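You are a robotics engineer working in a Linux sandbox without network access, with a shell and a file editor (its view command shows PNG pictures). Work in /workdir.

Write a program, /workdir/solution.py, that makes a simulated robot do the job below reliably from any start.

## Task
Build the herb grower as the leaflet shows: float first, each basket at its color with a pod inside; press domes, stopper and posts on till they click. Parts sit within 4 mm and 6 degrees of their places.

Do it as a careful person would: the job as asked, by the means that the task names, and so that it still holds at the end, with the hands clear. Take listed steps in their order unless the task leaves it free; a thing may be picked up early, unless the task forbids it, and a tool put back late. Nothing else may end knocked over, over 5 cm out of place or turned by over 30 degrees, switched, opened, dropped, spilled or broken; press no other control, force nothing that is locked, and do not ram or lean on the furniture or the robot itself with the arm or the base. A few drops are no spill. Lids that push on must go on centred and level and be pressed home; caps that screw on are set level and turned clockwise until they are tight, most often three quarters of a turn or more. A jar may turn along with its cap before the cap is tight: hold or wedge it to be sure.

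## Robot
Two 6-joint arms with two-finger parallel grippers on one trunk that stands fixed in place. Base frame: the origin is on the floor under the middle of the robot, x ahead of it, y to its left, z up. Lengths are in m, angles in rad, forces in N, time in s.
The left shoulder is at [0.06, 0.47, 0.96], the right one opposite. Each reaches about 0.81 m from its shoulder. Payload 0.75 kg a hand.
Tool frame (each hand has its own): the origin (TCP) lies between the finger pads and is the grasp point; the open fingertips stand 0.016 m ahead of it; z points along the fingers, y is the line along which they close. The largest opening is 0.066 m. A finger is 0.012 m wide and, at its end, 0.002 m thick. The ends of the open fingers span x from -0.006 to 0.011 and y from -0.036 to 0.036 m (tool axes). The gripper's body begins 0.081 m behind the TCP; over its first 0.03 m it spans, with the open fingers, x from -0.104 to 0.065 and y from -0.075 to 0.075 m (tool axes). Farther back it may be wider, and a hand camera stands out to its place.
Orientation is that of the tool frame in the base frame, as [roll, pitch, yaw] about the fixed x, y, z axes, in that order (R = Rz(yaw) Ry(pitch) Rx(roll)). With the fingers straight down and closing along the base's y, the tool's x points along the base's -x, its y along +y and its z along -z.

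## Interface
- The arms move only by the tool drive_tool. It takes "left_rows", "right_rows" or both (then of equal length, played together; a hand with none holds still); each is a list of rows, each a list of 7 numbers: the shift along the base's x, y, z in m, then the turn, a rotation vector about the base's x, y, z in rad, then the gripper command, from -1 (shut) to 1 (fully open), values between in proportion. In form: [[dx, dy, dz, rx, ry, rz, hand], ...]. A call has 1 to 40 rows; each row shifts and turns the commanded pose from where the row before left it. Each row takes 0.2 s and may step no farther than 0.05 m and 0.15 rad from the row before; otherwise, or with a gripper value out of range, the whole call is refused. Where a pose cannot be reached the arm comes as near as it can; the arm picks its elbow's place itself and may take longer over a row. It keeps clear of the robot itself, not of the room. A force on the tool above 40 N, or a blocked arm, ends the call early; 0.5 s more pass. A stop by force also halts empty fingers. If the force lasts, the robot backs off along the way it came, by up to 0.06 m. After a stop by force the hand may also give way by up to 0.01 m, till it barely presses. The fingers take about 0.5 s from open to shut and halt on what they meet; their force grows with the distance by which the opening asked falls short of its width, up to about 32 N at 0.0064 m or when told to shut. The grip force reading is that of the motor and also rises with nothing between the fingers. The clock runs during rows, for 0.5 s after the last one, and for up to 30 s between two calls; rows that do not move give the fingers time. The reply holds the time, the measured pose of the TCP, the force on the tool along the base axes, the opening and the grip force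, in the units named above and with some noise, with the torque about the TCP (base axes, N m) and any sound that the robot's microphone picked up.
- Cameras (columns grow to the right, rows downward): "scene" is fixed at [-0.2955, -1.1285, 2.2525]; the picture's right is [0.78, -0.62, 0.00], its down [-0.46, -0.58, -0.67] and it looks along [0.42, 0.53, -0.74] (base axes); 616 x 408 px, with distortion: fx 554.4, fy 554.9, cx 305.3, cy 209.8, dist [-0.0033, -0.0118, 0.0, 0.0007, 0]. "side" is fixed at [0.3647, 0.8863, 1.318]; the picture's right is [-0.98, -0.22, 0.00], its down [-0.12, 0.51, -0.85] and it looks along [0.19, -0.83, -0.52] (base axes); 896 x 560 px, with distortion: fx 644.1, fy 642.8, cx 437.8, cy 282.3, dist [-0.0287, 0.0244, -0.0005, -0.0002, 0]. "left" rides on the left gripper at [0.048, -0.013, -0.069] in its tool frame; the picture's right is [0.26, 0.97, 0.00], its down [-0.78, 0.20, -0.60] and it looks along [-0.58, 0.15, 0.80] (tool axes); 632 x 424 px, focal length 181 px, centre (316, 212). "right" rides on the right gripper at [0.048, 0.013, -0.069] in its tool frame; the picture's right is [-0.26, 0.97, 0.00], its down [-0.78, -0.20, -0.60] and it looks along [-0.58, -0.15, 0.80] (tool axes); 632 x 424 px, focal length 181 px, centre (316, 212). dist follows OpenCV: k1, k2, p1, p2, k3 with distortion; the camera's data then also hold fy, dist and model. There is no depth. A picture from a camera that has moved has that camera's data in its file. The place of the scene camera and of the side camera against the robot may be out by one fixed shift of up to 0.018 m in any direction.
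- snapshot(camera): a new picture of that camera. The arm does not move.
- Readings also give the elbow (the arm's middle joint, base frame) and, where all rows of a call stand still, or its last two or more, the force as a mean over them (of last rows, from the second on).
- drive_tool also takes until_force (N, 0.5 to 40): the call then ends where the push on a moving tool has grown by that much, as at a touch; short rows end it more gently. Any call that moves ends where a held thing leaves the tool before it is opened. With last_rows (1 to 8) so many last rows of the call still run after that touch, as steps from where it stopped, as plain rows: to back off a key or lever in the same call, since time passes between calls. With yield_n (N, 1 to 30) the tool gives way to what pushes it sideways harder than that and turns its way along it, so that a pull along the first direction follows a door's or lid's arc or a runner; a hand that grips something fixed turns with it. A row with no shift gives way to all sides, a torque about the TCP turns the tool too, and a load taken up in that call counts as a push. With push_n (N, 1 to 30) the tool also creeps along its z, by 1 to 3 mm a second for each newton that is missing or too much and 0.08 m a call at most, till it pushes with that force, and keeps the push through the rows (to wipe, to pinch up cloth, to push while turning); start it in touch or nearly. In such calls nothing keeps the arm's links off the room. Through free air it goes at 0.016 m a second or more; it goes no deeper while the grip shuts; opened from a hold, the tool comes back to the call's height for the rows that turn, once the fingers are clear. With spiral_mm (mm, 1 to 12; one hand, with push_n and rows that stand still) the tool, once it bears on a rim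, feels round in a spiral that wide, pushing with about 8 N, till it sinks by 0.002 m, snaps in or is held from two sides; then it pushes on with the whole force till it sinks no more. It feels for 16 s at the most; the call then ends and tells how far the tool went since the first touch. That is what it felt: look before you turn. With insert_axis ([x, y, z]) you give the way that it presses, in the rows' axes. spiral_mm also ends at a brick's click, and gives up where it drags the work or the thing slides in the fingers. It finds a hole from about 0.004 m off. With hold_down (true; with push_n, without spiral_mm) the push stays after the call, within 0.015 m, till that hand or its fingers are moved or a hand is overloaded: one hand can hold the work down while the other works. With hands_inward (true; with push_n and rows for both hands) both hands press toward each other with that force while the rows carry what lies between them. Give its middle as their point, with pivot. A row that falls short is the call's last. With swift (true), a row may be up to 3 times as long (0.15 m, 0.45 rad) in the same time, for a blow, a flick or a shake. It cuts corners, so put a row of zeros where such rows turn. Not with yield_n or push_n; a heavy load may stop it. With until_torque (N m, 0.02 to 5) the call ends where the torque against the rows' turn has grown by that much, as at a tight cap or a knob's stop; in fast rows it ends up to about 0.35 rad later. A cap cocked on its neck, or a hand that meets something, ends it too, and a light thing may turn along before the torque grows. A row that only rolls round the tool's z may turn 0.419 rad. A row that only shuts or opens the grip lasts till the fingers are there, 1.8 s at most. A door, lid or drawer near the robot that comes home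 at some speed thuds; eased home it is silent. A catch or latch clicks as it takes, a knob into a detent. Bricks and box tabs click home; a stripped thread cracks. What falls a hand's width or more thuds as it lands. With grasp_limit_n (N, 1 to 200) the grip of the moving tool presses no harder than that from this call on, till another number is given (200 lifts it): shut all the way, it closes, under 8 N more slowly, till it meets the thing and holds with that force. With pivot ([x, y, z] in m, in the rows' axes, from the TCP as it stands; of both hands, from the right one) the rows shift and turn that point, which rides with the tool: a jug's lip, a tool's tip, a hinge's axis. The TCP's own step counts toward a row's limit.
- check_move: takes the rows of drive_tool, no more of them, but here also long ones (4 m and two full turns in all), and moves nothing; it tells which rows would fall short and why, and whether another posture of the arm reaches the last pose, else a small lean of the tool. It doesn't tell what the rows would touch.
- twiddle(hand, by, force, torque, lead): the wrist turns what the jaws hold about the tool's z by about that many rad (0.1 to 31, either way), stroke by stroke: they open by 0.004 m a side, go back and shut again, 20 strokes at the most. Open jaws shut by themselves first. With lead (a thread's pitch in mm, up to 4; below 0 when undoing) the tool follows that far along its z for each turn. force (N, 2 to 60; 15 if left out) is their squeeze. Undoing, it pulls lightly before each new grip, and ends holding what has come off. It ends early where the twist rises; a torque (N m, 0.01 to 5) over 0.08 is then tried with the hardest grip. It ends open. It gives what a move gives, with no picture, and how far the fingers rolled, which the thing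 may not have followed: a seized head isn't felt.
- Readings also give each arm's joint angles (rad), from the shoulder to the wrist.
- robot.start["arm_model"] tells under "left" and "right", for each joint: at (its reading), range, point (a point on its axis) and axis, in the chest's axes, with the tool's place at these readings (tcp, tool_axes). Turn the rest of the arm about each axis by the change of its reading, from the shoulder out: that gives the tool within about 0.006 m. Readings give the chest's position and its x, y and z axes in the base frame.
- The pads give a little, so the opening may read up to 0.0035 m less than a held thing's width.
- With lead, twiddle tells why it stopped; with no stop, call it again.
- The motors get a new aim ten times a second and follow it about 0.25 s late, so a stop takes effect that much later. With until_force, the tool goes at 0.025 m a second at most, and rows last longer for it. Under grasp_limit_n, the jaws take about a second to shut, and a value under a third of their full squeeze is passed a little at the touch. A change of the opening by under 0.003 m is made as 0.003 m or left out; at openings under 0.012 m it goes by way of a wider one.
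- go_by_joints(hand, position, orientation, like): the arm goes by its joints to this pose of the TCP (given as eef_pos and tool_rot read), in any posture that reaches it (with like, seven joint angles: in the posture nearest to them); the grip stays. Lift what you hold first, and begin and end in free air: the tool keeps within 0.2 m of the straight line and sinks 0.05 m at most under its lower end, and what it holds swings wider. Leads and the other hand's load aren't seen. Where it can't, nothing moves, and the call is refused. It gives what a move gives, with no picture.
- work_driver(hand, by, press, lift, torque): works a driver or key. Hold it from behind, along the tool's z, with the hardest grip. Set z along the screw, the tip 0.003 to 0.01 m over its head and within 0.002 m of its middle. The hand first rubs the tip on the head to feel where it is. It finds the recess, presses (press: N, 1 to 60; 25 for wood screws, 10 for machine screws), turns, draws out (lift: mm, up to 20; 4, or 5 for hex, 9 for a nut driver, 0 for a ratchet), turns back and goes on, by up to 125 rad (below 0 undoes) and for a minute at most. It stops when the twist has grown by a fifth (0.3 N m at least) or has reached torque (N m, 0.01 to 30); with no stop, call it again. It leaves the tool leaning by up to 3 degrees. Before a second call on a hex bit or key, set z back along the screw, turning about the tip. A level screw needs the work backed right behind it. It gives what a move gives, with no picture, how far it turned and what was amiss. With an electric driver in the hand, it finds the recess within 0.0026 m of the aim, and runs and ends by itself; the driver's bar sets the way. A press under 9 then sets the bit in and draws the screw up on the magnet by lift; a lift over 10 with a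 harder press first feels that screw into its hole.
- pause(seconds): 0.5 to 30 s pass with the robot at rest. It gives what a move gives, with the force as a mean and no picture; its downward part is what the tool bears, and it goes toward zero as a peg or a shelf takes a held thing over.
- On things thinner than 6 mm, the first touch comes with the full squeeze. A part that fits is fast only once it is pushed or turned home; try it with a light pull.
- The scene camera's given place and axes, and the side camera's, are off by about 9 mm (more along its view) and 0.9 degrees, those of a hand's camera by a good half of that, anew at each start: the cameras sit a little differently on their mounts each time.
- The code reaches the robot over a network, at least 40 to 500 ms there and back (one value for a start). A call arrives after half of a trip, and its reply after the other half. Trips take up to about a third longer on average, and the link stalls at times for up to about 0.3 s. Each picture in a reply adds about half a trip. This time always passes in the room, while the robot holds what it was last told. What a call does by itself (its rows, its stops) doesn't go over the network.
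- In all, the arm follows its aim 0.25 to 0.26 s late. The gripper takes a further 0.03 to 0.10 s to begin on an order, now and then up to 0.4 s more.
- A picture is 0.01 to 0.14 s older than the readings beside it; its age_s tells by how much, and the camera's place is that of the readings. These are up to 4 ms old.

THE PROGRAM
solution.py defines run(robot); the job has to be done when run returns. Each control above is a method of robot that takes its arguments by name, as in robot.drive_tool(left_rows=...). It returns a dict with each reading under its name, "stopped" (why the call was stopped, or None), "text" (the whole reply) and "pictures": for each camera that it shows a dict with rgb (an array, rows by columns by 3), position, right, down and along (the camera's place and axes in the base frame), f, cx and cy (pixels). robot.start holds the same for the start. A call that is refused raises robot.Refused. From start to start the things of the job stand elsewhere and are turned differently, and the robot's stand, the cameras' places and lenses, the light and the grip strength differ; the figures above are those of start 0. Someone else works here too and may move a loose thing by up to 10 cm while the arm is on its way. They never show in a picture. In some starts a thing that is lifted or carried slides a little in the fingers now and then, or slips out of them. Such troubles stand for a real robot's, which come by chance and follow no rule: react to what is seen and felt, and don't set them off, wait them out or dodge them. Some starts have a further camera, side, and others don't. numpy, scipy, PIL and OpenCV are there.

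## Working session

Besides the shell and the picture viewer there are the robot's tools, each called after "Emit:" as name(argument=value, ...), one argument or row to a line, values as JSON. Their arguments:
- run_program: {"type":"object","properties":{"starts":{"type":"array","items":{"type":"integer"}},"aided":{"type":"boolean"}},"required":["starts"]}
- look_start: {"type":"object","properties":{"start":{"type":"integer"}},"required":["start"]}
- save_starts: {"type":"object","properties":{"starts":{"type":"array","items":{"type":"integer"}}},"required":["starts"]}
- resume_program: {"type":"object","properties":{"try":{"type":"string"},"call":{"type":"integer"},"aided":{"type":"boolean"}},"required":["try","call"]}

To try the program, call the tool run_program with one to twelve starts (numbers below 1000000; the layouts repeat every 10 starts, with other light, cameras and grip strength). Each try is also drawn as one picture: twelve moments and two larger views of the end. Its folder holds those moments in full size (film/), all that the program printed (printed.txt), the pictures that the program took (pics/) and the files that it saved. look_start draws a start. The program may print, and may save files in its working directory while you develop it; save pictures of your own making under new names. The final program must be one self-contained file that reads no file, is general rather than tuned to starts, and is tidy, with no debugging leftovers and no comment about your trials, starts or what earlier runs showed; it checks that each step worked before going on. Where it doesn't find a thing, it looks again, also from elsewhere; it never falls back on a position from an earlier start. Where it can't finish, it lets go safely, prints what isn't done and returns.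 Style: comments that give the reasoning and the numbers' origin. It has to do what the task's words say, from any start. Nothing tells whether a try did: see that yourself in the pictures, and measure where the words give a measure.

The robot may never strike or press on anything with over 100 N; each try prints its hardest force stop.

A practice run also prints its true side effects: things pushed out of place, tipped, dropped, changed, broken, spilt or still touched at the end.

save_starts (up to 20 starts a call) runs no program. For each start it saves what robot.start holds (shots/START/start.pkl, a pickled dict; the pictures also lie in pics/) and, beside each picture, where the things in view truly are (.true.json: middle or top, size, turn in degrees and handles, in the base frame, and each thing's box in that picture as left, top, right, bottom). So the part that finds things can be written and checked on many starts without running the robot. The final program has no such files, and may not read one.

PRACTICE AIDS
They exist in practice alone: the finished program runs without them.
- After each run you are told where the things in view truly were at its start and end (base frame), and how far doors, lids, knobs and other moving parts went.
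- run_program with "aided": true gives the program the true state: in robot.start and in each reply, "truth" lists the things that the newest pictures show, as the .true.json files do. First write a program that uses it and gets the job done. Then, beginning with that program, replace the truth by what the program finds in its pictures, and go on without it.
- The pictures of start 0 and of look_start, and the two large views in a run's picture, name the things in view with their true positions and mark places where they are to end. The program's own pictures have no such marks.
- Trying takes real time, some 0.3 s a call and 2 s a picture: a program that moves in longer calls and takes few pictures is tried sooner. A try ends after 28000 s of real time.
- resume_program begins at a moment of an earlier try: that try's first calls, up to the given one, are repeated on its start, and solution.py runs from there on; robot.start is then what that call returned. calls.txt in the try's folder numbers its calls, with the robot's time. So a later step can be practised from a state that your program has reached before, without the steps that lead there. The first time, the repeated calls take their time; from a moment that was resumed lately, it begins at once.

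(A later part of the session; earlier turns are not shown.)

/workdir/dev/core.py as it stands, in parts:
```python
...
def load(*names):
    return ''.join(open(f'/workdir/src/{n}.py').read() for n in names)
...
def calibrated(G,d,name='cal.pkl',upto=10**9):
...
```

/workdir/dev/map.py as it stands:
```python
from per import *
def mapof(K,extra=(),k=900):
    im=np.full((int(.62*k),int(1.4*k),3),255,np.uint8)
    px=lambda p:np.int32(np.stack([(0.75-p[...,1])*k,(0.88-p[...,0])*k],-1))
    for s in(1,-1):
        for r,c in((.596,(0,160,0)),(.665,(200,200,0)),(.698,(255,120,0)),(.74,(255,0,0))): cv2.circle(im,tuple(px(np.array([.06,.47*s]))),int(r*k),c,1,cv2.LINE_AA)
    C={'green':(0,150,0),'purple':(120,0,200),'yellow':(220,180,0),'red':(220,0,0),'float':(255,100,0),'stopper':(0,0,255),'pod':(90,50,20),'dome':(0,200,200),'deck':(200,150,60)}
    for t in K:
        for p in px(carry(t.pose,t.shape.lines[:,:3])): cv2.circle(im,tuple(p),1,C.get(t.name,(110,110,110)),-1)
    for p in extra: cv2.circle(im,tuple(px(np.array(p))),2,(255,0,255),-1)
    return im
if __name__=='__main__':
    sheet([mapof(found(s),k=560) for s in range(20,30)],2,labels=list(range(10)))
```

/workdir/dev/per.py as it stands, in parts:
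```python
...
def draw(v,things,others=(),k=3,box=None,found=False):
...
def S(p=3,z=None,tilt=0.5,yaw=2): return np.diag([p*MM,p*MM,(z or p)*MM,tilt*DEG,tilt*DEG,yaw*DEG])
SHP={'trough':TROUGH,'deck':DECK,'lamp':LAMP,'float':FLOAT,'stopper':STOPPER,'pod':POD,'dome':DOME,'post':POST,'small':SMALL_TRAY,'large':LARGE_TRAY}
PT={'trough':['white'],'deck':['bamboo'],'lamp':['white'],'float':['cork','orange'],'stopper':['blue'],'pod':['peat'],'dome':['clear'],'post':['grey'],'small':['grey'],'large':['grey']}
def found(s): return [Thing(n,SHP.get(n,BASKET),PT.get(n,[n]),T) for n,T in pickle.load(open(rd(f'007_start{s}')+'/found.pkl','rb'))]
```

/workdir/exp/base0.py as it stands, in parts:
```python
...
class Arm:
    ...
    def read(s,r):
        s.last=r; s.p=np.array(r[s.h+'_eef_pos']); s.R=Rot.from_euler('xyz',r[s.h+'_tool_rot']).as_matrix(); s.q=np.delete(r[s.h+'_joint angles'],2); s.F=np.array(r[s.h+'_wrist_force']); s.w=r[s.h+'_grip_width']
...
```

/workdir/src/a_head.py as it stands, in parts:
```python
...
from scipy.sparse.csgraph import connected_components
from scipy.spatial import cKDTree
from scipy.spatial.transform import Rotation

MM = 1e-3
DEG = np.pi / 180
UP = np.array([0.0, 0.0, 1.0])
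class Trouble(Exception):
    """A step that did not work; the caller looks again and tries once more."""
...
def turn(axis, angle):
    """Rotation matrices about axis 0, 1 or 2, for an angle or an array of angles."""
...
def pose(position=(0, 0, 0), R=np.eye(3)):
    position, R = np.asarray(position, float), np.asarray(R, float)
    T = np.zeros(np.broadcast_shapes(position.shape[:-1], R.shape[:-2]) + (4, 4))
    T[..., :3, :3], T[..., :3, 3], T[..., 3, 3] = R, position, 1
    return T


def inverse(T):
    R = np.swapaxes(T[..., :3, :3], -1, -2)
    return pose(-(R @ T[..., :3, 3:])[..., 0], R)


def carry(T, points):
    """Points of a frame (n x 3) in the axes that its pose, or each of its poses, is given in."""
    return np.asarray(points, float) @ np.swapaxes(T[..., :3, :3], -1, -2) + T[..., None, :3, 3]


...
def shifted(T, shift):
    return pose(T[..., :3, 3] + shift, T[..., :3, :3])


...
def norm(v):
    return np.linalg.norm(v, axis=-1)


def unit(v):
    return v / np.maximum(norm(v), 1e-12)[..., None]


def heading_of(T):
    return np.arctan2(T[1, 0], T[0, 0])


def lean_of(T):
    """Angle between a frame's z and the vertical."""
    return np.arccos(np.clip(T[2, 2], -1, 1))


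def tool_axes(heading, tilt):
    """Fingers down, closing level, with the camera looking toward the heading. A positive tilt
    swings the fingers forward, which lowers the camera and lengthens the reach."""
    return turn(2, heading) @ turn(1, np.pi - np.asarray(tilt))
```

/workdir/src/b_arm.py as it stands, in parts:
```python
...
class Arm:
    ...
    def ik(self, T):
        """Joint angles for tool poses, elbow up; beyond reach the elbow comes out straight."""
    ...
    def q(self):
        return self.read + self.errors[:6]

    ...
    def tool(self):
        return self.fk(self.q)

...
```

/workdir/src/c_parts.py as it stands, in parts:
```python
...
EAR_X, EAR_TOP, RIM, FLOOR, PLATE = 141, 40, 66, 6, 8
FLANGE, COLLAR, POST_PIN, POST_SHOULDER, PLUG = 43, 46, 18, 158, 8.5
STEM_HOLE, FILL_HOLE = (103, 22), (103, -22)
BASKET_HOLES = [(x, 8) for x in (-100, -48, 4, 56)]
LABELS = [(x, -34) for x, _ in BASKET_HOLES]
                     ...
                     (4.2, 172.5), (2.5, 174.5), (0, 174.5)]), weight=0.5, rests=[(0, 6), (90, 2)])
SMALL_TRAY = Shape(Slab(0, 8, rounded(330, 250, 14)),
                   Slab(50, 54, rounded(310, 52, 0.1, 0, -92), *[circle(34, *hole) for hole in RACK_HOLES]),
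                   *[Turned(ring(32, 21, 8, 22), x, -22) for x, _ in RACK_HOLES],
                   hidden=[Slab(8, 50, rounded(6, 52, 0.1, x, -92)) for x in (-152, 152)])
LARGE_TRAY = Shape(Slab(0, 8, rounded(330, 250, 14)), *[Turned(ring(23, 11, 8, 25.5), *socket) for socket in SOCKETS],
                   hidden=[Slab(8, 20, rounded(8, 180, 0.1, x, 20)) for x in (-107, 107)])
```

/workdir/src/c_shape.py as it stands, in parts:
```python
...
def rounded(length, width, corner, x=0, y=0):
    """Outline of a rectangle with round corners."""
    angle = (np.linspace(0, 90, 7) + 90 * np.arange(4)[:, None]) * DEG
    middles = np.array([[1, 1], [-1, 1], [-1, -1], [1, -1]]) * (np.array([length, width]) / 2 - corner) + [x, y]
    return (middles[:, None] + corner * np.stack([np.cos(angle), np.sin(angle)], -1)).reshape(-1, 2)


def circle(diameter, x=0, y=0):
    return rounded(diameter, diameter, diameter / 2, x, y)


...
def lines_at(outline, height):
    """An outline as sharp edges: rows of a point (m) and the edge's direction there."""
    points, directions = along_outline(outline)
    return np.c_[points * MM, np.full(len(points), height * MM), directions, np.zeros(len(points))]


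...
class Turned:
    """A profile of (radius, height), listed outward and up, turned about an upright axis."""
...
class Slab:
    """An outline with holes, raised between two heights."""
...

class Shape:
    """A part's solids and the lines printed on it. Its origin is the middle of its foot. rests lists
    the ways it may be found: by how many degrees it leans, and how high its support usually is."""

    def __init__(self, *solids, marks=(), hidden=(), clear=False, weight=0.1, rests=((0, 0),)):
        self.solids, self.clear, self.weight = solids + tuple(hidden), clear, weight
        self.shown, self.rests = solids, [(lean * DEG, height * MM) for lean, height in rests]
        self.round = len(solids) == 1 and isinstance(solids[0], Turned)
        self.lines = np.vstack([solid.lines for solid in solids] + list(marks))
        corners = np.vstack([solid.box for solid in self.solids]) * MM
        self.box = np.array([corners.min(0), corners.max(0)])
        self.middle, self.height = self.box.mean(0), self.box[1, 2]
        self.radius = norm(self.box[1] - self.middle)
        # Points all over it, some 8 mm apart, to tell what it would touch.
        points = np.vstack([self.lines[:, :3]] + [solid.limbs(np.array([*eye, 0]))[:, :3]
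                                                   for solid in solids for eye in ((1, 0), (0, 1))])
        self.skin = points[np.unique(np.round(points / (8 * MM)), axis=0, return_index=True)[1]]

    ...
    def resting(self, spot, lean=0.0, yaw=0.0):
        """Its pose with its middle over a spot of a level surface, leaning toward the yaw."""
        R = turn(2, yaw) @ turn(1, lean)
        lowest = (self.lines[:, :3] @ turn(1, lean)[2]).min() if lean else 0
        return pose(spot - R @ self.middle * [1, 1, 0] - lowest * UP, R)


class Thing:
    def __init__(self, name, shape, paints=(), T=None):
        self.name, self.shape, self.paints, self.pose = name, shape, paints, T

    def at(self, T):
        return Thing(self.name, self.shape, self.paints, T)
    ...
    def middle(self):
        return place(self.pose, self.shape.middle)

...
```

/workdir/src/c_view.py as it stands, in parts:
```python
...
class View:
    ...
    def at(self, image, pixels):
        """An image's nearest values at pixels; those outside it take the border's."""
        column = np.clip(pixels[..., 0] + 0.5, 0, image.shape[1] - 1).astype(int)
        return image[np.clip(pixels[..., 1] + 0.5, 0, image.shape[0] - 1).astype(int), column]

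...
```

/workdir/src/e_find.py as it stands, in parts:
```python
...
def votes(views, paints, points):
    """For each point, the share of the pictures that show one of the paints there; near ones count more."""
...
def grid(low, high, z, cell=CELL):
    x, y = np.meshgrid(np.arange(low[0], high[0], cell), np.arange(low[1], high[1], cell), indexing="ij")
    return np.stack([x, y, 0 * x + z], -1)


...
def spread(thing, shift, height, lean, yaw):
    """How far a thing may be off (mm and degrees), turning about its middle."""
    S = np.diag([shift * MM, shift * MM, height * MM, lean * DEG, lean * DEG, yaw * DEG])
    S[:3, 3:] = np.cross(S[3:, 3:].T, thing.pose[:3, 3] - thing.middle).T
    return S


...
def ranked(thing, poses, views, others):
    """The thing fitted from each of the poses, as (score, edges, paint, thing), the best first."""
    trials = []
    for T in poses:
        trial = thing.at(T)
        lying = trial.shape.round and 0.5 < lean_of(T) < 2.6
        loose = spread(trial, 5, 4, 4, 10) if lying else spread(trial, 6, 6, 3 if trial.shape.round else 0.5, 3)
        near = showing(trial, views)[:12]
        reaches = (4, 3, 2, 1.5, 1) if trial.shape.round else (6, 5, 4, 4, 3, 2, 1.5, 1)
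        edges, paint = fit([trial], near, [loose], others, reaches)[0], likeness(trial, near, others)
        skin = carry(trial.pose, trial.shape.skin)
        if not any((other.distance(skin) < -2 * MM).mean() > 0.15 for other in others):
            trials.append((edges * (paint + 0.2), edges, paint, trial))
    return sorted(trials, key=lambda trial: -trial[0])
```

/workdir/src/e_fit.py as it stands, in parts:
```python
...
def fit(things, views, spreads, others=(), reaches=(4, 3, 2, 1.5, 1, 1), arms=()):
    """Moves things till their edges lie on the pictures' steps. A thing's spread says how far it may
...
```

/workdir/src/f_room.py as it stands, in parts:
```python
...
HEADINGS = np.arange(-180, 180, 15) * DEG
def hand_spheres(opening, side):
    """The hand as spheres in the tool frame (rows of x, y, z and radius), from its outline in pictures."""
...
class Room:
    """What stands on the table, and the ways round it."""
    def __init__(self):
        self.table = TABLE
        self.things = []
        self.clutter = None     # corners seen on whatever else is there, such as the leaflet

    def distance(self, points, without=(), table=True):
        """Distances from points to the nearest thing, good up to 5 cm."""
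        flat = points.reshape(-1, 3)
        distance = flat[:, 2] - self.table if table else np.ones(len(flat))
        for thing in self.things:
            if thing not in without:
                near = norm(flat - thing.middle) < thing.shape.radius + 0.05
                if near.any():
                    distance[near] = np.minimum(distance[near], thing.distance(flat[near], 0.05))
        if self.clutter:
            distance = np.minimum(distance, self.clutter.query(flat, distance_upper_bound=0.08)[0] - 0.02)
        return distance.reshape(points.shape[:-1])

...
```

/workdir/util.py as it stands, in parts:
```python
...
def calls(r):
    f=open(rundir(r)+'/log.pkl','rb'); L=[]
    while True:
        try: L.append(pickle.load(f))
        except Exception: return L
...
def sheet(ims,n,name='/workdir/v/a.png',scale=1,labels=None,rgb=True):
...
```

```bash
cd /workdir && python - <<'E'
import re
def sub(f,a,b,n=1):
    s=open(f).read(); assert a in s,(f,a); open(f,'w').write(s.replace(a,b,n))
# shapes get grasps
sub('src/c_shape.py','''    def __init__(self, *solids, marks=(), hidden=(), clear=False, weight=0.1, rests=((0, 0),)):
        self.solids, self.clear, self.weight = solids + tuple(hidden), clear, weight
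''','''    def __init__(self, *solids, marks=(), hidden=(), clear=False, weight=0.1, rests=((0, 0),), grasps=(), squeeze=200):
        self.solids, self.clear, self.weight = solids + tuple(hidden), clear, weight
        self.grasps, self.squeeze = list(grasps), squeeze
''')
sub('src/c_shape.py','''class Shape:
''','''class Grasp:
    """The tool's pose in a thing's frame, the thing's width there, how far the fingers open beforehand,
    and how much the planner shuns it."""

    def __init__(self, T, width, opening, cost=0.0):
        self.pose, self.width, self.opening, self.cost = T, width, opening, cost


def pinch(point, heading, tilt, depth, width, play=13, cost=0.0):
    """A grasp whose fingertips (16 mm ahead of the TCP) go by a depth beyond a point of the thing."""
    R = tool_axes(heading * DEG, tilt * DEG)
    return Grasp(pose((point - R @ [1, 0, 16 - depth]) * MM, R), width * MM, (width + play) * MM, cost)


def round_grasps(low, width, belly, girth):
    """Grasps at all angles to a round thing's axis. From its top end the corners of the fingertips
    (11 mm apart) come down to the height low; from its side or foot they take it round its belly."""
    grasps = []
    for tilt in range(-60, 61, 10):
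        across, along = abs(np.sin(tilt * DEG)), np.cos(tilt * DEG)
        grasps.append(pinch([0, 0, low + (6 * along + 5.5) * across], 0, tilt, 6 * across, width))
    return grasps + [pinch([0, 0, belly], 0, side * tilt, 6, girth, cost=0.2) for tilt in range(75, 151, 15) for side in (1, -1)]


class Shape:
''')
sub('src/c_shape.py','''        self.name, self.shape, self.paints, self.pose = name, shape, paints, T
''','''        self.name, self.shape, self.paints, self.pose = name, shape, paints, T
        self.views = []         # close pictures of it where it is now
''')
s=open('src/c_parts.py').read()
a=s.index('DECK = '); b=s.index('SMALL_TRAY')
s=s[:a]+'''# The deck is wider than the hand, so a finger goes into each of two neighbouring holes.
DECK = Shape(Slab(2, PLATE, rounded(260, 110, 11), circle(10.5, *STEM_HOLE), circle(23, *FILL_HOLE),
                  *[circle(34, *hole) for hole in BASKET_HOLES]),
             marks=[lines_at(rounded(45.5, 25.5, 0.1, *label), PLATE) for label in LABELS], weight=1.2, rests=[(0, 20)],
             grasps=[pinch([x + 26, y, 4], heading, tilt, 9, 21, 17, ((x + 26) / 80) ** 2)
                     for x, y in BASKET_HOLES[:3] for heading in (-90, 90) for tilt in range(-40, 41, 10)])
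LAMP = Shape(Slab(2, 14, rounded(310, 40, 11), circle(9.6, -EAR_X), circle(9.6, EAR_X)), weight=1.2, rests=[(0, 20)],
             grasps=[pinch([x, 0, 7], heading, tilt, 10, 40, 16, (x / 60) ** 2)
                     for x in range(-60, 61, 20) for heading in (0, 180) for tilt in range(-40, 41, 10)])
BASKET = Shape(Turned([(0, 0), (11.1, 0.7), (15.6, FLANGE), (21.4, FLANGE), (21.4, COLLAR), (17.4, COLLAR), (17.4, 58),
                       (14.2, 58), (13.3, FLANGE), (9, 3), (0, 3)]), rests=[(0, 8), (76, 2), (180, 2)],
               grasps=round_grasps(COLLAR + 1.5, 34.8, FLANGE + 1.5, 42.8), squeeze=12)
POD = Shape(Turned([(0, 0), (6.5, 0), (8.4, 2), (12.4, 46.5), (0, 47)]), marks=[lines_at(circle(6), 47.5)],
            rests=[(0, 6), (85, 4), (180, 4)], grasps=round_grasps(35, 24.5, 38, 24.5), squeeze=6)
DOME = Shape(Turned([(0, 0), (20.1, 0)] + [(20.2 * np.cos(a), 13 + 20.2 * np.sin(a)) for a in np.arange(0, 90, 10) * DEG]
                    + [(0, 33.2)]), marks=[lines_at(circle(35.2), 0)], clear=True, rests=[(0, 6), (180, 4)],
             grasps=round_grasps(3, 40.2, 8, 40.2), squeeze=12)
FLOAT = Shape(Turned([(0, 0), (11.5, 0), (13.5, 2), (13.5, 20.5), (3.7, 22.5), (3.7, 84), (0, 84)]), rests=[(0, 6), (90, 2)],
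              grasps=round_grasps(66, 7.4, 45, 7.4), squeeze=15)
STOPPER = Shape(Turned([(0, 0), (9.8, 0), (11.7, 2), (11.7, PLUG), (14.7, PLUG), (14.7, 21), (0, 22)]),
                rests=[(0, 4), (90, 2), (180, 4)], grasps=round_grasps(PLUG + 2, 29.4, 14, 29.4))
POST = Shape(Turned([(0, 0), (4.8, 0), (4.8, POST_PIN), (7.4, POST_PIN), (7.4, POST_SHOULDER), (4.2, POST_SHOULDER),
                     (4.2, 172.5), (2.5, 174.5), (0, 174.5)]), weight=0.5, rests=[(0, 6), (90, 2)],
             grasps=round_grasps(130, 14.8, 100, 14.8))
LEAFLET = Shape(Slab(-2, 0, rounded(300, 410, 0.1, 150)))       # it leans back by 30 degrees
'''+s[b:]
open('src/c_parts.py','w').write(s)
sub('src/f_room.py','''        self.clutter = None     # corners seen on whatever else is there, such as the leaflet
''','')
sub('src/f_room.py','''        if self.clutter:
            distance = np.minimum(distance, self.clutter.query(flat, distance_upper_bound=0.08)[0] - 0.02)
''','')
sub('src/a_head.py','from scipy.spatial import cKDTree\n','')
sub('src/e_find.py','''        if not any((other.distance(skin) < -2 * MM).mean() > 0.15 for other in others):''','''        if not any((other.distance(skin) < -2 * MM).mean() > 0.15
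                   or other.shape is trial.shape and norm(other.middle - trial.middle) < 14 * MM for other in others):''')
open('src/e_find.py','a').write('''

def leaflet_guesses(views, table):
    """Poses of the leaning card at which it is white just inside its foot and sides, and not just outside."""
    x, y, yaw = (a.ravel() for a in np.meshgrid(np.arange(0.6, 1, 0.012), np.arange(-0.3, 0.45, 0.024), np.arange(-42, 43, 6) * DEG))
    poses = pose(np.c_[x, y, 0 * x + table], turn(2, yaw) @ turn(1, -60 * DEG))
    rim = [[(inward, y, 0) for y in np.linspace(-180, 180, 9)]
           + [(x, side * (205 - inward), 0) for x in (40, 110, 180) for side in (1, -1)] for inward in (12, -12)]
    inside, outside = (votes(views, ["white"], carry(poses, np.array(points) * MM)).mean(1) for points in rim)
    return poses[np.argsort(outside - inside)[:3]]
''')
E
cat > dev/leaf.py <<'E'
from per import *
np.set_printoptions(precision=3,suppress=True,linewidth=200)
ims=[]
for s in range(20,30):
    arms,V,T=calibrated(globals(),f'007_start{s}','cal20.pkl',20); K=found(s); zt=np.mean([o.pose[2,3] for o in K if o.name in('small','large')])
    t0=time.time(); G=leaflet_guesses(V,zt); t1=time.time(); L=Thing('leaflet',LEAFLET,['white']); R=ranked(L,G,V,K); t=R[0][3]
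    e=fit([t],V,[spread(t,5,5,3,2)],K)
    print(s,f'{t1-t0:.1f} {time.time()-t1:.1f}',[(round(r[1],2),round(r[2],2)) for r in R],G[0][:3,3],t.pose[:3,3],round(heading_of(t.pose)/DEG),round(lean_of(t.pose)/DEG,1),e)
    ims.append(draw(V[7],[t],K,k=1))
    pickle.dump([(t.name,t.pose) for t in K if t.name!='leaflet']+[('leaflet',t.pose)],open(rd(f'007_start{s}')+'/found.pkl','wb'))
sheet(ims[:6],3)
E
sed -i "s/'large':LARGE_TRAY}/'large':LARGE_TRAY,'leaflet':LEAFLET}/" dev/per.py; cd dev; python leaf.py
```

```text
20 1.4 1.1 [(np.float64(0.82), np.float64(0.33)), (np.float64(0.78), np.float64(0.34)), (np.float64(0.78), np.float64(0.32))] [0.804 0.132 0.739] [0.807 0.136 0.741] 0 60.4 [0.768]
21 1.3 0.9 [(np.float64(0.81), np.float64(0.31)), (np.float64(0.81), np.float64(0.3)), (np.float64(0.79), np.float64(0.3))] [0.84  0.108 0.744] [0.829 0.101 0.749] -9 60.7 [0.806]
22 1.3 0.9 [(np.float64(0.83), np.float64(0.3)), (np.float64(0.83), np.float64(0.31)), (np.float64(0.84), np.float64(0.3))] [ 0.876 -0.084  0.741] [ 0.885 -0.086  0.743] 13 60.4 [0.84]
23 1.3 1.0 [(np.float64(0.89), np.float64(0.33)), (np.float64(0.85), np.float64(0.35)), (np.float64(0.64), np.float64(0.31))] [0.78  0.132 0.736] [0.779 0.131 0.739] 3 61.2 [0.839]
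24 1.4 1.2 [(np.float64(0.89), np.float64(0.36)), (np.float64(0.78), np.float64(0.34)), (np.float64(0.76), np.float64(0.33))] [0.804 0.156 0.743] [0.811 0.155 0.749] -8 60.9 [0.854]
25 1.4 1.1 [(np.float64(0.83), np.float64(0.29)), (np.float64(0.78), np.float64(0.31)), (np.float64(0.8), np.float64(0.29))] [0.84  0.036 0.738] [0.843 0.04  0.74 ] 18 61.0 [0.845]
26 1.4 1.1 [(np.float64(0.84), np.float64(0.34)), (np.float64(0.82), np.float64(0.34)), (np.float64(0.63), np.float64(0.34))] [0.756 0.276 0.739] [0.761 0.276 0.743] 10 61.3 [0.853]
27 1.4 0.8 [(np.float64(0.89), np.float64(0.33)), (np.float64(0.88), np.float64(0.32)), (np.float64(0.72), np.float64(0.33))] [0.756 0.3   0.742] [0.758 0.295 0.746] 1 60.9 [0.862]
28 1.3 0.9 [(np.float64(0.78), np.float64(0.32)), (np.float64(0.74), np.float64(0.32)), (np.float64(0.73), np.float64(0.31))] [0.792 0.228 0.739] [0.799 0.22  0.741] 1 59.8 [0.815]
29 1.3 1.1 [(np.float64(0.86), np.float64(0.37)), (np.float64(0.84), np.float64(0.36)), (np.float64(0.83), np.float64(0.36))] [0.816 0.084 0.737] [0.816 0.099 0.74 ] -2 60.6 [0.84]
```

View /workdir/v/a.png

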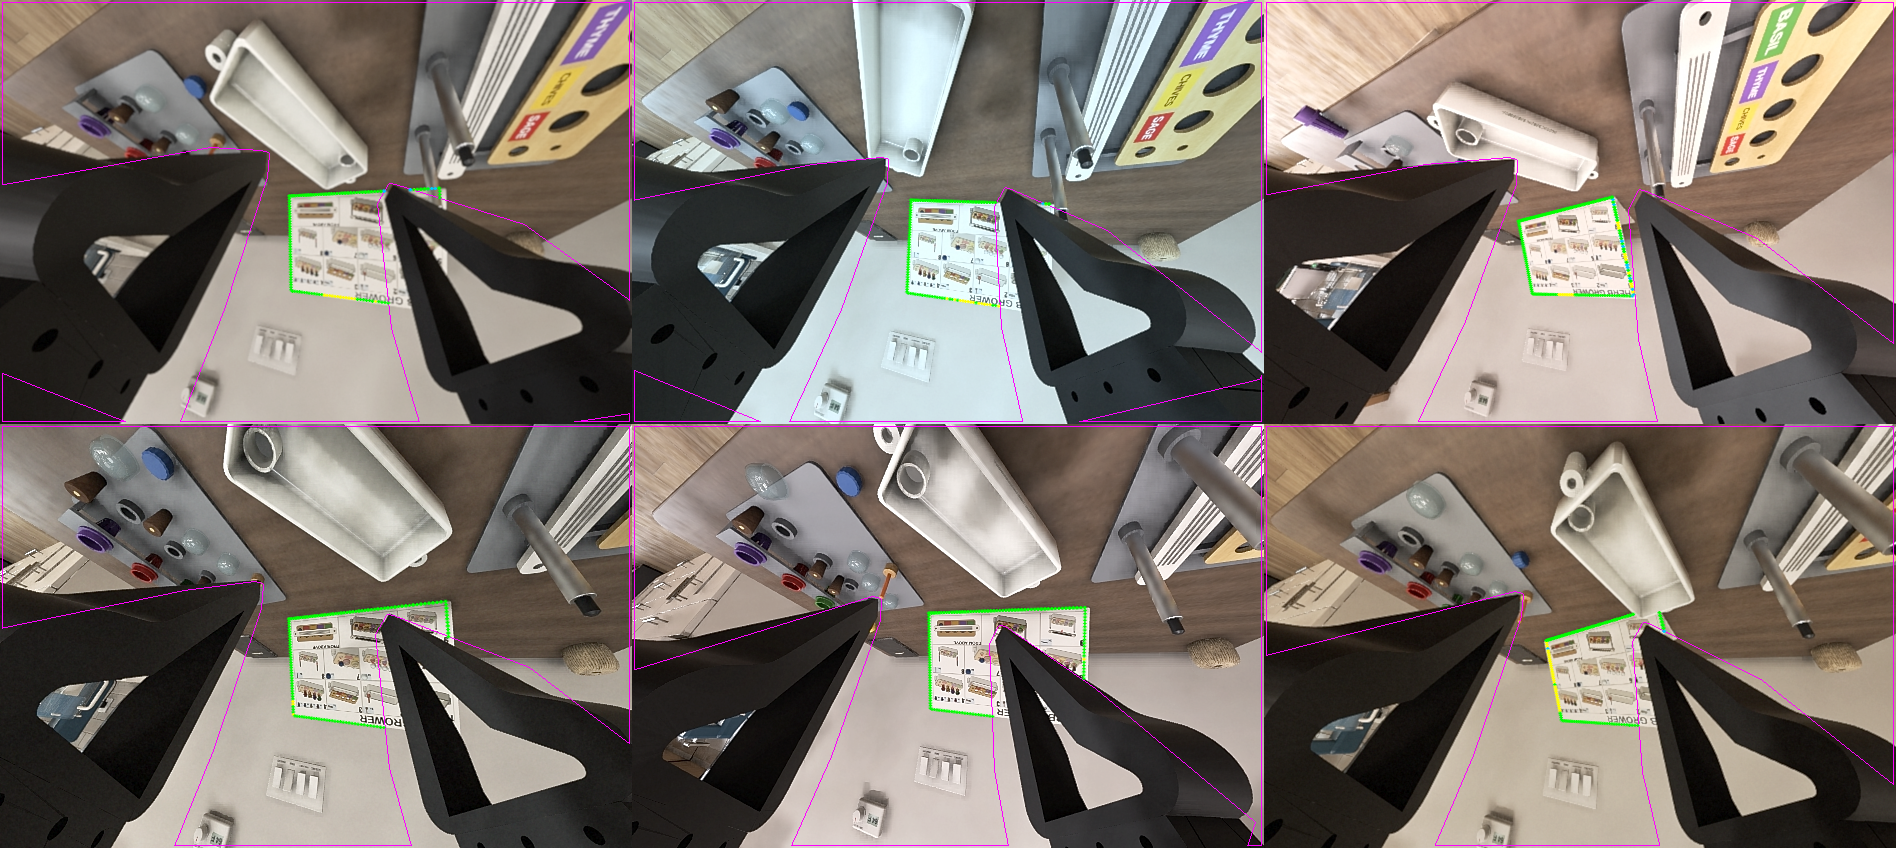

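```bash
cd /workdir && sed -i 's/rounded(300, 410, 0.1, 150)))       # it leans back by 30 degrees/rounded(306, 422, 0.1, 153)))       # it stands at 61 degrees/' src/c_parts.py && sed -i 's/turn(1, -60 \* DEG))/turn(1, -61 * DEG))/; s/(205 - inward)/(211 - inward)/' src/e_find.py
cat > src/g_plan.py <<'E'


# ---------------------------------------------------------------- planning

LIFT = 0.055                # a straight lift that frees any part from its rack, cup or socket
CARRY = 0.8                 # the cost of one more pick and place; a tilt of 40 degrees costs 1


def strain(arm, T):
    """How awkward tool poses are for the arm, the lift from them included; infinite out of reach."""
    slack = np.minimum(arm.slack(arm.ik(T)), arm.slack(arm.ik(shifted(T, LIFT * UP))))
    tilt = np.arccos(np.clip(-T[..., 2, 2], -1, 1))
    return np.where(slack > 0, (tilt / (40 * DEG)) ** 2 + 3 * np.maximum(0.2 - slack, 0), np.inf)


def tool_poses(shape, poses, grasps):
    """The tool's pose for each pose of a thing, each grasp, and each turn that leaves the thing the same."""
    turns = pose(R=turn(2, HEADINGS if shape.round else [0.0]))
    return np.asarray(poses)[:, None, None] @ (turns @ np.array([grasp.pose for grasp in grasps])[:, None])


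class Move:
    """A pick or a placing: the arm, its grasp, the tool's pose, and the cost of the whole route."""

    def __init__(self, arm, grasp, tool, cost, last):
        self.arm, self.grasp, self.tool, self.cost, self.last = arm, grasp, tool, cost, last


class Planner:
    """Neither arm reaches everything, and a grasp that suits a lying part does not suit its seat. So a
    part may be set down on the way and taken anew, also by the other arm."""

    def __init__(self, room, arms):
        self.room, self.arms = room, arms

    def on_table(self, points, margin):
        """The table is sure to be under the trays and between them."""
        trays = [thing for thing in self.room.things if thing.shape in (SMALL_TRAY, LARGE_TRAY)]
        hull = cv2.convexHull(np.float32(np.vstack([carry(tray.pose, tray.shape.skin)[:, :2] for tray in trays])))
        return np.array([cv2.pointPolygonTest(hull, (float(x), float(y)), True) > margin for x, y, _ in points])

    def rests(self, thing):
        """Free, level places for a thing, standing and, unless it stands already, lying."""
        shape, room = thing.shape, self.room
        spots = grid((0.25, -0.6), (0.75, 0.6), room.table, 0.016).reshape(-1, 3)
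        spots = spots[self.on_table(spots, 0.005)]
        ways = [(0, 0, 1)]
        if lean_of(thing.pose) > 30 * DEG:
            ways += [(lean, yaw, 9) for lean, _ in shape.rests[1:2] if lean < 2 for yaw in HEADINGS[::3]]
        if not shape.round:
            ways = [(0, yaw, 9) for yaw in HEADINGS[::2]]
        poses = []
        for lean, yaw, every in ways:
            skin = carry(shape.resting(0 * UP, lean, yaw), shape.skin[::len(shape.skin) // 40 + 1])
            foot = spots[::every, None] + (skin + 8 * MM * unit(skin * [1, 1, 0])) * [1, 1, 0]
            on_tray = room.distance(foot + 4 * MM * UP, [thing], table=False) < 0
            level = spots[::every] + 8 * MM * UP * on_tray[:, :1]
            raised = level[:, None] + np.maximum(skin, [-1, -1, 12 * MM])
            free = (on_tray.all(1) | ~on_tray.any(1)) & (room.distance(raised, [thing]).min(1) > 10 * MM)
            poses += [shape.resting(spot, lean, yaw) for spot in level[free]]
        return poses

    def crowding(self, arm, T, opening, thing):
        """How near the open hand comes to other things at tool poses and on its way down to them.
        The fingertips are meant to end close above the support, so they need room only higher up."""
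        heights, wanted = np.array([0, 6, 20, LIFT / MM]) * MM, np.array([1e-3, 8, 12, 12]) * MM
        clearance = self.room.clearance(arm, arm.ik(shifted(T[:, None], heights[:, None] * UP)), opening, [thing])
        return np.where(clearance.min(1) > 0, 1.5 * np.maximum(1 - clearance / wanted, 0).max(1), np.inf)

    def next_move(self, thing, goal, direct=False):
        """The first move of the cheapest route to the goal, or with no goal to any rest: the pick, or
        if the thing is in a hand, the placing."""
        holder = next((arm for arm in self.arms if arm.held is thing), None)
        grasps = thing.shape.grasps + ([Grasp(inverse(holder.hold), 0, holder.grasp.opening)] if holder else [])
        poses = [thing.pose, thing.pose if goal is None else goal] + ([] if direct else self.rests(thing))
        tools = tool_poses(thing.shape, poses, grasps)
        # Costs by place, arm, grasp and turn. The seat counts most, as it needs the most care.
        costs = np.stack([strain(arm, tools) for arm in self.arms], 1) + np.array([grasp.cost for grasp in grasps])[:, None]
        costs[1] *= np.inf if goal is None else 1.5
        costs[np.isnan(costs)] = np.inf
        checked = np.zeros(costs.shape[:3], bool)
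        if holder:
            own = self.arms.index(holder), -1
            placing = costs[(slice(None), *own)].copy()
            costs[0], costs[:, :, -1], checked[0] = np.inf, np.inf, True
            costs[(slice(None), *own)], costs[(0, *own)] = placing, 0
        # Telling what the hand would touch is slow, so it is done only along the best route so far.
        while True:
            route, total = cheapest(costs.min(-1) + 0.15 * ~checked, goal is None)
            if not route:
                raise Trouble(f"no arm can take the {thing.name} to its place")
            todo = [step for step in route if not checked[step]]
            if not todo:
                n, a, k = step = route[1 if holder else 0]
                return Move(self.arms[a], grasps[k], tools[n, k, costs[step].argmin()], total, route[1][0] == 1)
            for n, a, k in todo:
                some = np.isfinite(costs[n, a, k])
                costs[n, a, k, some] += self.crowding(self.arms[a], tools[n, k, some], grasps[k].opening, thing)
                checked[n, a, k] = True


def cheapest(costs, anywhere):
    """The cheapest route from place 0 to place 1 (or anywhere else) with up to five picks, as the
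    (place, arm, grasp) of each pick and placing, and its cost."""
    flat = costs.reshape(len(costs), -1)
    left = np.where((np.arange(len(flat)) == 1) | anywhere, 0, np.inf)
    for _ in range(5):
        left[0] = np.inf
        after = flat + left[:, None]
        before = flat + after.min(0) + CARRY
        left = np.minimum(left, before.min(1))
    route, n = [], 0
    while np.isfinite(left[0]) and left[n] > 0:
        hold = before[n].argmin()
        route += [(m, *np.unravel_index(hold, costs.shape[1:])) for m in (n, after[:, hold].argmin())]
        n = route[-1][0]
    return route, left[0]
E
cat > dev/p1.py <<'E'
from map import *
exec(load('f_room','g_plan'))
np.set_printoptions(precision=2,suppress=True,linewidth=200)
def world(s):
    arms,V,T=calibrated(globals(),f'007_start{s}','cal20.pkl',0); K=found(s); room=Room(); room.things=K; room.table=np.mean([o.pose[2,3] for o in K if o.name in('small','large')])
    for t in K:
        if t.name=='stopper':
            on=room.distance((t.middle*[1,1,0]+(room.table+.004)*UP)[None],[t],False)[0]<0
            t.pose=t.shape.resting(t.middle*[1,1,0]+(room.table+.008*on)*UP,*((np.pi/2,np.arctan2(t.pose[1,2],t.pose[0,2])) if s in(25,26) else ()))
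        elif t.shape.round and lean_of(t.pose)<.3: t.pose=pose(t.pose[:3,3])
    return arms,room,K
def seats(K):
    N=lambda n:[t for t in K if t.name==n]; tr=N('trough')[0].pose; at=lambda *p:tr@pose(np.array(p)*MM)
    S=[(N('float'),at(*STEM_HOLE,FLOOR)),(N('deck'),at(0,0,RIM))]
    S+=[(N(c),at(*h,RIM+8-43)) for c,h in zip(('green','purple','yellow','red'),BASKET_HOLES)]
    S+=[(N('pod'),at(*h,RIM+8-43+25)) for h in BASKET_HOLES]+[(N('dome'),at(*h,RIM+8+3)) for h in BASKET_HOLES]
    return S+[(N('stopper'),at(*FILL_HOLE,RIM-.5))]+[(N('post'),at(x,0,22)) for x in(-141,141)]+[(N('lamp'),at(0,0,180))]
if __name__=='__main__':
  for s in map(int,sys.argv[1:]):
    arms,room,K=world(s); P=Planner(room,arms); done=[]; print('==',s); t0=time.time()
    for C,G in seats(K):
        t=min([c for c in C if c not in done],key=lambda c:-c.middle[1]); done.append(t); line=t.name.ljust(8)
        try:
            for i in range(6):
                m=P.next_move(t,G); a=m.arm; a.held,a.hold,a.grasp=t,inverse(m.tool)@t.pose,m.grasp
                try: m2=P.next_move(t,G)
                finally: a.held=None
                tl=lambda T:round(np.degrees(np.arccos(-T[2,2])))
                t.pose=m2.tool@a.hold; line+=(f'[{m.cost:.1f}]' if i==0 else '')+f' {a.name[0]}{tl(m.tool)}>{tl(m2.tool)}'+('' if m2.last else f'@{t.middle[0]:.2f},{t.middle[1]:.2f}'+('L' if lean_of(t.pose)>.5 else ''))
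                if m2.last: break
        except Trouble as e: line+=' FAIL'
        t.pose=G if t.name!='pod' else shifted(G,-.022*UP); print(line,end=' | ')
    print(f'{time.time()-t0:.0f}s')
E
cd dev; (python p1.py 20 21 22 23 24 > /tmp/a.txt 2>&1 &  python p1.py 25 26 27 28 29 > /tmp/b.txt 2>&1; wait); cat /tmp/a.txt /tmp/b.txt | tr -s ' '
```

```text
== 20
float [3.2] r10>10@0.43,-0.07 l30>30 | deck [1.6] l19>20 | green [1.8] r20>20 | purple [2.2] r0>0@0.43,-0.04 l20>20 | yellow FAIL | red [3.1] r0>0@0.43,-0.04 l20>20 | pod [2.2] r30>30 | pod [2.2] r0>0@0.43,-0.04 l20>20 | pod [2.2] r0>0@0.43,-0.04 l20>20 | pod [3.0] r0>0@0.43,-0.07 l30>30 | dome FAIL | dome [2.6] r0>0@0.43,-0.06 l20>20 | dome [2.6] r0>0@0.43,-0.06 l20>20 | dome [4.1] r20>20@0.43,-0.06 l30>30 | stopper [4.9] l40>40 | post [1.4] l20>20 | post [3.8] l40>40 | lamp FAIL | 19s
== 21
float [4.0] r40>41 | deck [1.0] l1>1 | green [1.9] r10>10@0.43,-0.01 l10>9 | purple [1.9] r10>10@0.43,-0.01 l10>9 | yellow FAIL | red [2.9] r0>0@0.43,-0.04 l20>20 | pod [2.0] r10>10@0.43,0.01 l10>9 | pod [2.0] r10>10@0.43,0.01 l10>9 | pod [3.4] r40>41 | pod [2.8] r0>0@0.43,-0.04 l20>20 | dome [2.4] r10>10@0.43,-0.01 l10>9 | dome [2.4] r10>10@0.43,-0.01 l10>10 | dome [3.8] r30>30@0.43,-0.01 l10>10 | dome [3.1] r10>10@0.43,-0.02 l20>20 | stopper [2.3] r30>31 | post [1.2] l10>9 | post [5.1] l50>50 | lamp [1.8] l9>10 | 24s
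== 22
float [1.7] r20>20 | deck [6.5] l40>40 | green FAIL | purple [5.9] r26>21@0.59,-0.12L r29>50 | yellow [3.7] r40>40 | red [1.6] r20>20 | pod [5.1] r20>20@0.47,0.04 l40>40 | pod [4.9] r20>20@0.47,0.04 l40>40 | pod [4.1] r40>40 | pod [1.9] r20>20 | dome [6.6] r30>30@0.47,0.04 l40>40 | dome [5.5] r50>50 | dome [3.1] r30>30 | dome FAIL | stopper [1.0] r10>10 | post [4.1] l40>40 | post [2.7] l20>20@0.47,0.01 r20>20 | lamp FAIL | 18s
== 23
float [2.4] r30>29 | deck [1.0] l0>1 | green [1.7] r0>0@0.38,-0.01 l0>1 | purple [1.7] r0>0@0.38,-0.01 l0>1 | yellow [2.1] r20>20@0.38,0.01 l0>1 | red [1.7] r0>0@0.38,-0.01 l0>1 | pod [1.7] r0>0@0.38,-0.01 l0>1 | pod [2.7] r20>20@0.38,0.01 l0>1 | pod [1.7] r10>10@0.38,0.01 l0>1 | pod [1.7] r0>0@0.38,-0.01 l0>1 | dome [2.1] r20>20@0.38,0.02 l0>1 | dome [3.3] r30>30@0.38,0.02 l0>1 | dome [1.7] r10>10@0.38,0.02 l0>1 | dome [1.7] r10>10@0.38,0.02 l0>1 | stopper [1.5] l20>19 | post [1.0] l10>10 | post [0.8] l0>1 | lamp [0.8] l1>1 | 26s
== 24
float [2.9] r30>30@0.43,0.04 l0>0 | deck [1.2] l1>0 | green [3.1] r20>20@0.43,0.04 l20>20 | purple [2.3] r20>20@0.43,0.04 l10>10 | yellow FAIL | red [2.2] r20>20@0.43,0.04 l0>0 | pod [3.8] r30>30@0.43,0.04 l20>20 | pod [2.3] r20>20@0.43,0.04 l10>10 | pod [2.3] r20>20@0.43,0.04 l10>10 | pod [2.1] r20>20@0.43,0.04 l0>0 | dome [3.8] r20>20@0.44,-0.07 l30>30 | dome [4.2] r20>20@0.43,0.04 l10>10 | dome [6.9] r50>50@0.52,0.01 l20>20 | dome [2.6] l30>30 | stopper [1.2] l10>10 | post [2.2] l30>30 | post [0.9] l10>10 | lamp [1.7] l9>10 | 25s
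== 25
float [3.9] r40>40@0.43,0.04 l0>0 | deck [1.3] l10>10 | green [3.1] r10>10@0.43,-0.01 l30>30 | purple [2.3] r10>10@0.43,-0.01 l20>20 | yellow [2.9] r30>30@0.43,-0.01 l10>10 | red [1.9] r10>10@0.43,-0.01 l10>10 | pod [4.5] r30>30@0.43,-0.01 l30>30 | pod [2.3] r10>10@0.43,-0.01 l20>20 | pod [2.2] r10>10@0.43,-0.01 l10>10 | pod [1.9] r10>10@0.43,0.01 l10>10 | dome [2.4] l30>30 | dome [2.3] r10>10@0.43,-0.01 l20>20 | dome FAIL | dome [2.6] r20>20@0.43,0.02 l10>10 | stopper [6.2] l33>60 | post [3.3] l40>40 | post [0.9] l10>10 | lamp [2.7] l20>20 | 24s
== 26
float [2.3] l30>30 | deck [1.0] l0>1 | green [1.8] r0>0@0.39,-0.02 l10>10 | purple [1.7] r10>10@0.36,0.06 l0>1 | yellow [2.1] r20>20@0.36,0.06 l0>1 | red [1.7] r10>10@0.36,0.06 l0>1 | pod [2.9] r30>30@0.36,0.04 l10>10 | pod [1.7] r10>10@0.36,0.04 l0>1 | pod [1.7] r0>0@0.38,-0.01 l0>1 | pod [1.7] r0>0@0.38,-0.01 l0>1 | dome FAIL | dome [1.9] r10>10@0.39,-0.02 l10>10 | dome [2.3] r20>20@0.36,0.06 l0>1 | dome [1.5] l20>20 | stopper [5.5] l21>15@0.36,0.22L l50>40 | post [1.3] l10>11 | post [0.8] l0>1 | lamp [1.0] l10>10 | 25s
== 27
float [5.9] l21>15@0.39,0.12L l50>40 | deck [1.0] l0>0 | green FAIL | purple [1.8] r10>10@0.38,0.06 l0>0 | yellow FAIL | red [1.8] r10>10@0.38,0.06 l0>0 | pod [1.4] l20>20 | pod [1.7] r10>10@0.38,0.04 l0>0 | pod [1.7] r10>10@0.38,0.04 l0>0 | pod [3.3] r30>30@0.38,0.04 l0>0 | dome FAIL | dome FAIL | dome [2.7] r20>20@0.38,0.06 l0>0 | dome [1.3] l10>10 | stopper [1.4] l20>20 | post [0.8] l0>0 | post [2.2] l30>30 | lamp [0.8] l1>0 | 22s
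== 28
float [2.2] l30>29 | deck [1.2] l0>1 | green [2.4] r0>0@0.41,-0.02 l20>20 | purple [1.7] r0>0@0.41,-0.02 l10>10 | yellow [4.4] r36>50@0.38,0.06 l0>1 | red [1.7] r0>0@0.41,-0.02 l10>9 | pod [2.7] r10>10@0.38,-0.02 l20>20 | pod [1.8] r0>0@0.38,-0.02 l10>10 | pod [1.6] r0>0@0.38,-0.01 l0>1 | pod FAIL | dome [2.5] l30>30 | dome [2.5] r20>20@0.38,0.06 l10>10 | dome [1.5] l20>19 | dome [6.6] r50>50@0.38,0.10 l0>1 | stopper [0.8] l0>1 | post [3.3] l40>40 | post [0.8] l0>1 | lamp [0.9] l10>10 | 20s
== 29
float [2.1] r20>20@0.43,0.04 l0>0 | deck [1.0] l0>0 | green [1.0] r10>10 | purple [2.2] r30>30 | yellow FAIL | red [3.0] r0>0@0.41,-0.10 l30>30 | pod [1.1] r10>10 | pod [2.2] r30>30 | pod [3.3] r0>0@0.43,-0.07 l20>20 | pod [5.7] r30>30@0.43,-0.07 l20>20 | dome [1.0] r10>10 | dome [2.2] r30>30 | dome [3.9] r40>40 | dome [3.5] r0>0@0.41,-0.10 l30>30 | stopper [3.2] r0>0@0.41,-0.10 l30>30 | post [1.2] l10>10 | post [1.4] l20>20 | lamp FAIL | 23s
```

```bash
cd /workdir/dev && cat > p2.py <<'E'
from p1 import *
for s in range(20,30):
    arms,room,K=world(s); P=Planner(room,arms)
    for t in K:
        if not t.shape.grasps or not t.shape.round: continue
        tools=tool_poses(t.shape,[t.pose],t.shape.grasps)[0]; best=np.inf; n=0; bc=(-1,)
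        for a in arms:
            c=strain(a,tools)
            for k,g in enumerate(t.shape.grasps):
                ok=np.isfinite(c[k]); n+=ok.sum()
                if ok.any():
                    best=min(best,(c[k,ok]+P.crowding(a,tools[k,ok],g.opening,t)).min())
                    cl=room.clearance(a,a.ik(tools[k,ok]),g.opening,[t]); i=cl.argmax(); T=tools[k,ok][i]
                    if cl[i]>bc[0]:
                        sp=hand_spheres(g.opening,a.side); p=carry(T,sp[:,:3]); d={o.name:(o.distance(p)-sp[:,3]) for o in K if o is not t}; d['table']=p[:,2]-room.table-sp[:,3]; w=min(d,key=lambda k:d[k].min())
                        bc=(cl[i],a.name,k,round(np.degrees(np.arccos(-T[2,2]))),w,sp[d[w].argmin()]*1000)
        if best>1.5: print(s,t.name,t.middle,'r',round(norm((t.middle-arms[1].shoulder)[:2]),3),'n',n,'cost',round(best,2),'clear',round(bc[0]*1000,1),*bc[1:])
E
python p2.py
```

```text
20 yellow [ 0.77 -0.34  0.76] r 0.727 n 0 cost inf clear -1000
20 dome [ 0.72 -0.17  0.76] r 0.727 n 4 cost inf clear -7.1 right 11 50 small [  5.73 -27.75  15.     1.15]
21 yellow [ 0.7  -0.35  0.78] r 0.649 n 55 cost inf clear -1.0 right 9 30 small [  5.73 -25.05  15.     1.15]
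22 green [ 0.67 -0.4   0.78] r 0.617 n 87 cost inf clear -0.9 right 3 30 small [ -3.75 -25.05  15.     1.15]
22 pod [ 0.76 -0.34  0.77] r 0.716 n 16 cost 1.81 clear 7.8 right 12 60 pod [  35.   13. -100.   20.]
22 dome [ 0.74 -0.28  0.77] r 0.705 n 17 cost inf clear -3.0 right 10 40 small [  0.96 -28.21  12.     1.61]
24 yellow [ 0.78 -0.29  0.76] r 0.744 n 0 cost inf clear -1000
24 dome [ 0.69 -0.11  0.77] r 0.725 n 3 cost inf clear -3.2 right 11 50 small [  5.73 -27.75  15.     1.15]
25 dome [ 0.69 -0.12  0.76] r 0.719 n 4 cost inf clear -3.4 right 11 50 dome [ 52.  13. -80.  18.]
26 dome [ 0.64 -0.03  0.77] r 0.731 n 3 cost inf clear -2.2 right 11 50 dome [ 52.  13. -80.  18.]
27 green [ 0.57 -0.2   0.78] r 0.575 n 147 cost inf clear -0.0 right 10 40 small [  5.73 -25.05  15.     1.15]
27 yellow [ 0.73 -0.26  0.76] r 0.703 n 6 cost inf clear -1.4 right 15 45 table [  5.73 -29.05  15.     1.15]
27 dome [ 0.66 -0.04  0.77] r 0.743 n 0 cost inf clear -1000
27 dome [ 0.49 -0.06  0.76] r 0.589 n 152 cost inf clear -0.6 right 3 30 small [ -3.75 -27.75  15.     1.15]
28 pod [ 0.63 -0.15  0.77] r 0.651 n 51 cost inf clear -2.6 right 8 20 small [  7.36 -20.96   8.     2.21]
28 dome [ 0.64 -0.08  0.76] r 0.696 n 14 cost inf clear -3.0 right 10 40 small [  9.91 -30.48  -3.     3.88]
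29 yellow [ 0.76 -0.33  0.76] r 0.714 n 0 cost inf clear -1000
29 pod [ 0.72 -0.31  0.77] r 0.676 n 38 cost 1.83 clear 2.9 right 10 40 small [ -4.5  -20.36  12.     1.61]
```

```bash
cd /workdir/dev && python - <<'E'
from p1 import *
import json
print(util.calls(rd('007_start20'))[0][2]['arm_model']['right']['range'] if 'util' in globals() else '')
for s in (20,24,29,27):
    arms,room,K=world(s); a=arms[1]; t=[t for t in K if t.name=='yellow'][0]
    tools=tool_poses(t.shape,[t.pose],t.shape.grasps)[0]; q=a.ik(tools); sl=np.minimum(a.slack(q),a.slack(a.ik(shifted(tools,LIFT*UP))))
    print(s,t.pose[:3,3],t.pose[:3,2],a.errors[:6])
    for i in np.argsort(-sl,axis=None)[:4]:
        k,j=np.unravel_index(i,sl.shape); print('  ',k,j,round(sl[k,j],2),q[k,j],a.ik(shifted(tools[k,j],LIFT*UP)),tools[k,j][:3,2],tools[k,j][:3,1])
import util
print(util.calls(rd('007_start20'))[0][2]['arm_model']['right']['range'])
E
```

```text
20 [ 0.75 -0.33  0.75] [ 0.86 -0.46  0.23] [ 0.    0.   -0.01  0.01 -0.02 -0.01]
   20 2 -0.05 [ 0.21  1.22  0.72 -0.44  0.39 -2.03] [ 0.21  1.11  0.76 -0.37  0.45 -2.1 ] [ 0.76  0.   -0.65] [-0.34 -0.85 -0.4 ]
   19 14 -0.05 [ 0.21  1.22  0.71 -0.43  0.39  1.1 ] [ 0.21  1.11  0.75 -0.37  0.46  1.03] [ 0.76  0.   -0.65] [0.34 0.85 0.4 ]
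   21 14 -0.06 [ 0.27  1.23  0.84 -1.52  0.37  2.19] [ 0.27  1.1   0.91 -1.37  0.38  2.03] [ 0.88 -0.14 -0.46] [0.34 0.85 0.4 ]
   22 2 -0.06 [ 0.27  1.23  0.84 -1.53  0.38 -0.94] [ 0.27  1.1   0.91 -1.38  0.38 -1.1 ] [ 0.88 -0.14 -0.46] [-0.34 -0.85 -0.4 ]
24 [ 0.75 -0.29  0.75] [ 0.96 -0.05  0.29] [-0.02 -0.01 -0.01  0.05  0.   -0.03]
   22 1 -0.14 [ 0.27  1.26  0.77 -1.45  0.11 -1.36] [ 0.27  1.13  0.85 -1.02  0.13 -1.81] [ 0.88  0.13 -0.45] [ 0.02 -0.97 -0.23]
   21 13 -0.14 [ 0.27  1.26  0.77 -1.4   0.11  1.72] [ 0.27  1.13  0.84 -0.97  0.14  1.29] [ 0.88  0.13 -0.45] [-0.02  0.97  0.23]
   22 0 -0.16 [ 0.34  1.32  0.62 -1.17  0.38 -1.82] [ 0.34  1.19  0.71 -1.07  0.4  -1.93] [ 0.88 -0.05 -0.48] [-0.05 -1.    0.01]
   21 12 -0.16 [ 0.34  1.33  0.61 -1.15  0.38  1.3 ] [ 0.34  1.19  0.7  -1.05  0.4   1.19] [ 0.88 -0.05 -0.48] [ 0.05  1.   -0.01]
29 [ 0.74 -0.34  0.75] [0.72 0.66 0.22] [ 0.01  0.01 -0.   -0.02 -0.01  0.02]
   20 23 -0.01 [0.16 1.19 0.76 0.4  0.43 2.21] [0.16 1.08 0.8  0.35 0.51 2.28] [ 0.66  0.28 -0.7 ] [ 0.6  -0.75  0.28]
   19 11 -0.01 [ 0.17  1.19  0.75  0.39  0.44 -0.92] [ 0.17  1.08  0.78  0.34  0.51 -0.85] [ 0.66  0.28 -0.7 ] [-0.6   0.75 -0.28]
   21 11 -0.05 [ 0.12  1.18  0.94  1.53  0.34 -2.06] [ 0.12  1.05  1.    1.34  0.35 -1.86] [ 0.75  0.42 -0.5 ] [-0.6   0.75 -0.28]
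   22 23 -0.07 [0.12 1.18 0.94 1.54 0.34 1.07] [0.12 1.05 1.   1.35 0.35 1.27] [ 0.75  0.42 -0.5 ] [ 0.6  -0.75  0.28]
27 [ 0.71 -0.24  0.75] [ 0.72 -0.63  0.29] [ 0.02  0.   -0.01 -0.06 -0.02  0.09]
   16 3 0.05 [ 0.22  1.12  0.87  0.53  0.46 -2.72] [ 0.22  1.02  0.89  0.46  0.54 -2.63] [ 0.6   0.36 -0.71] [-0.34 -0.69 -0.64]
   15 15 0.05 [0.22 1.12 0.86 0.53 0.47 0.43] [0.22 1.02 0.87 0.46 0.54 0.51] [ 0.6   0.36 -0.71] [0.34 0.69 0.64]
   18 2 0.02 [ 0.35  1.15  0.78 -0.43  0.56 -1.8 ] [ 0.35  1.05  0.79 -0.38  0.65 -1.86] [ 0.66  0.01 -0.75] [-0.49 -0.76 -0.43]
   17 14 0.02 [ 0.35  1.15  0.77 -0.42  0.57  1.34] [ 0.35  1.05  0.78 -0.37  0.65  1.28] [ 0.66  0.01 -0.75] [0.49 0.76 0.43]
[[-3.05433, 3.05433], [-1.81514, 1.22173], [0.0, 0.0], [0.03491, 3.10669], [-3.05433, 3.05433], [-1.8326, 2.19911], [-3.05433, 3.05433]]
```

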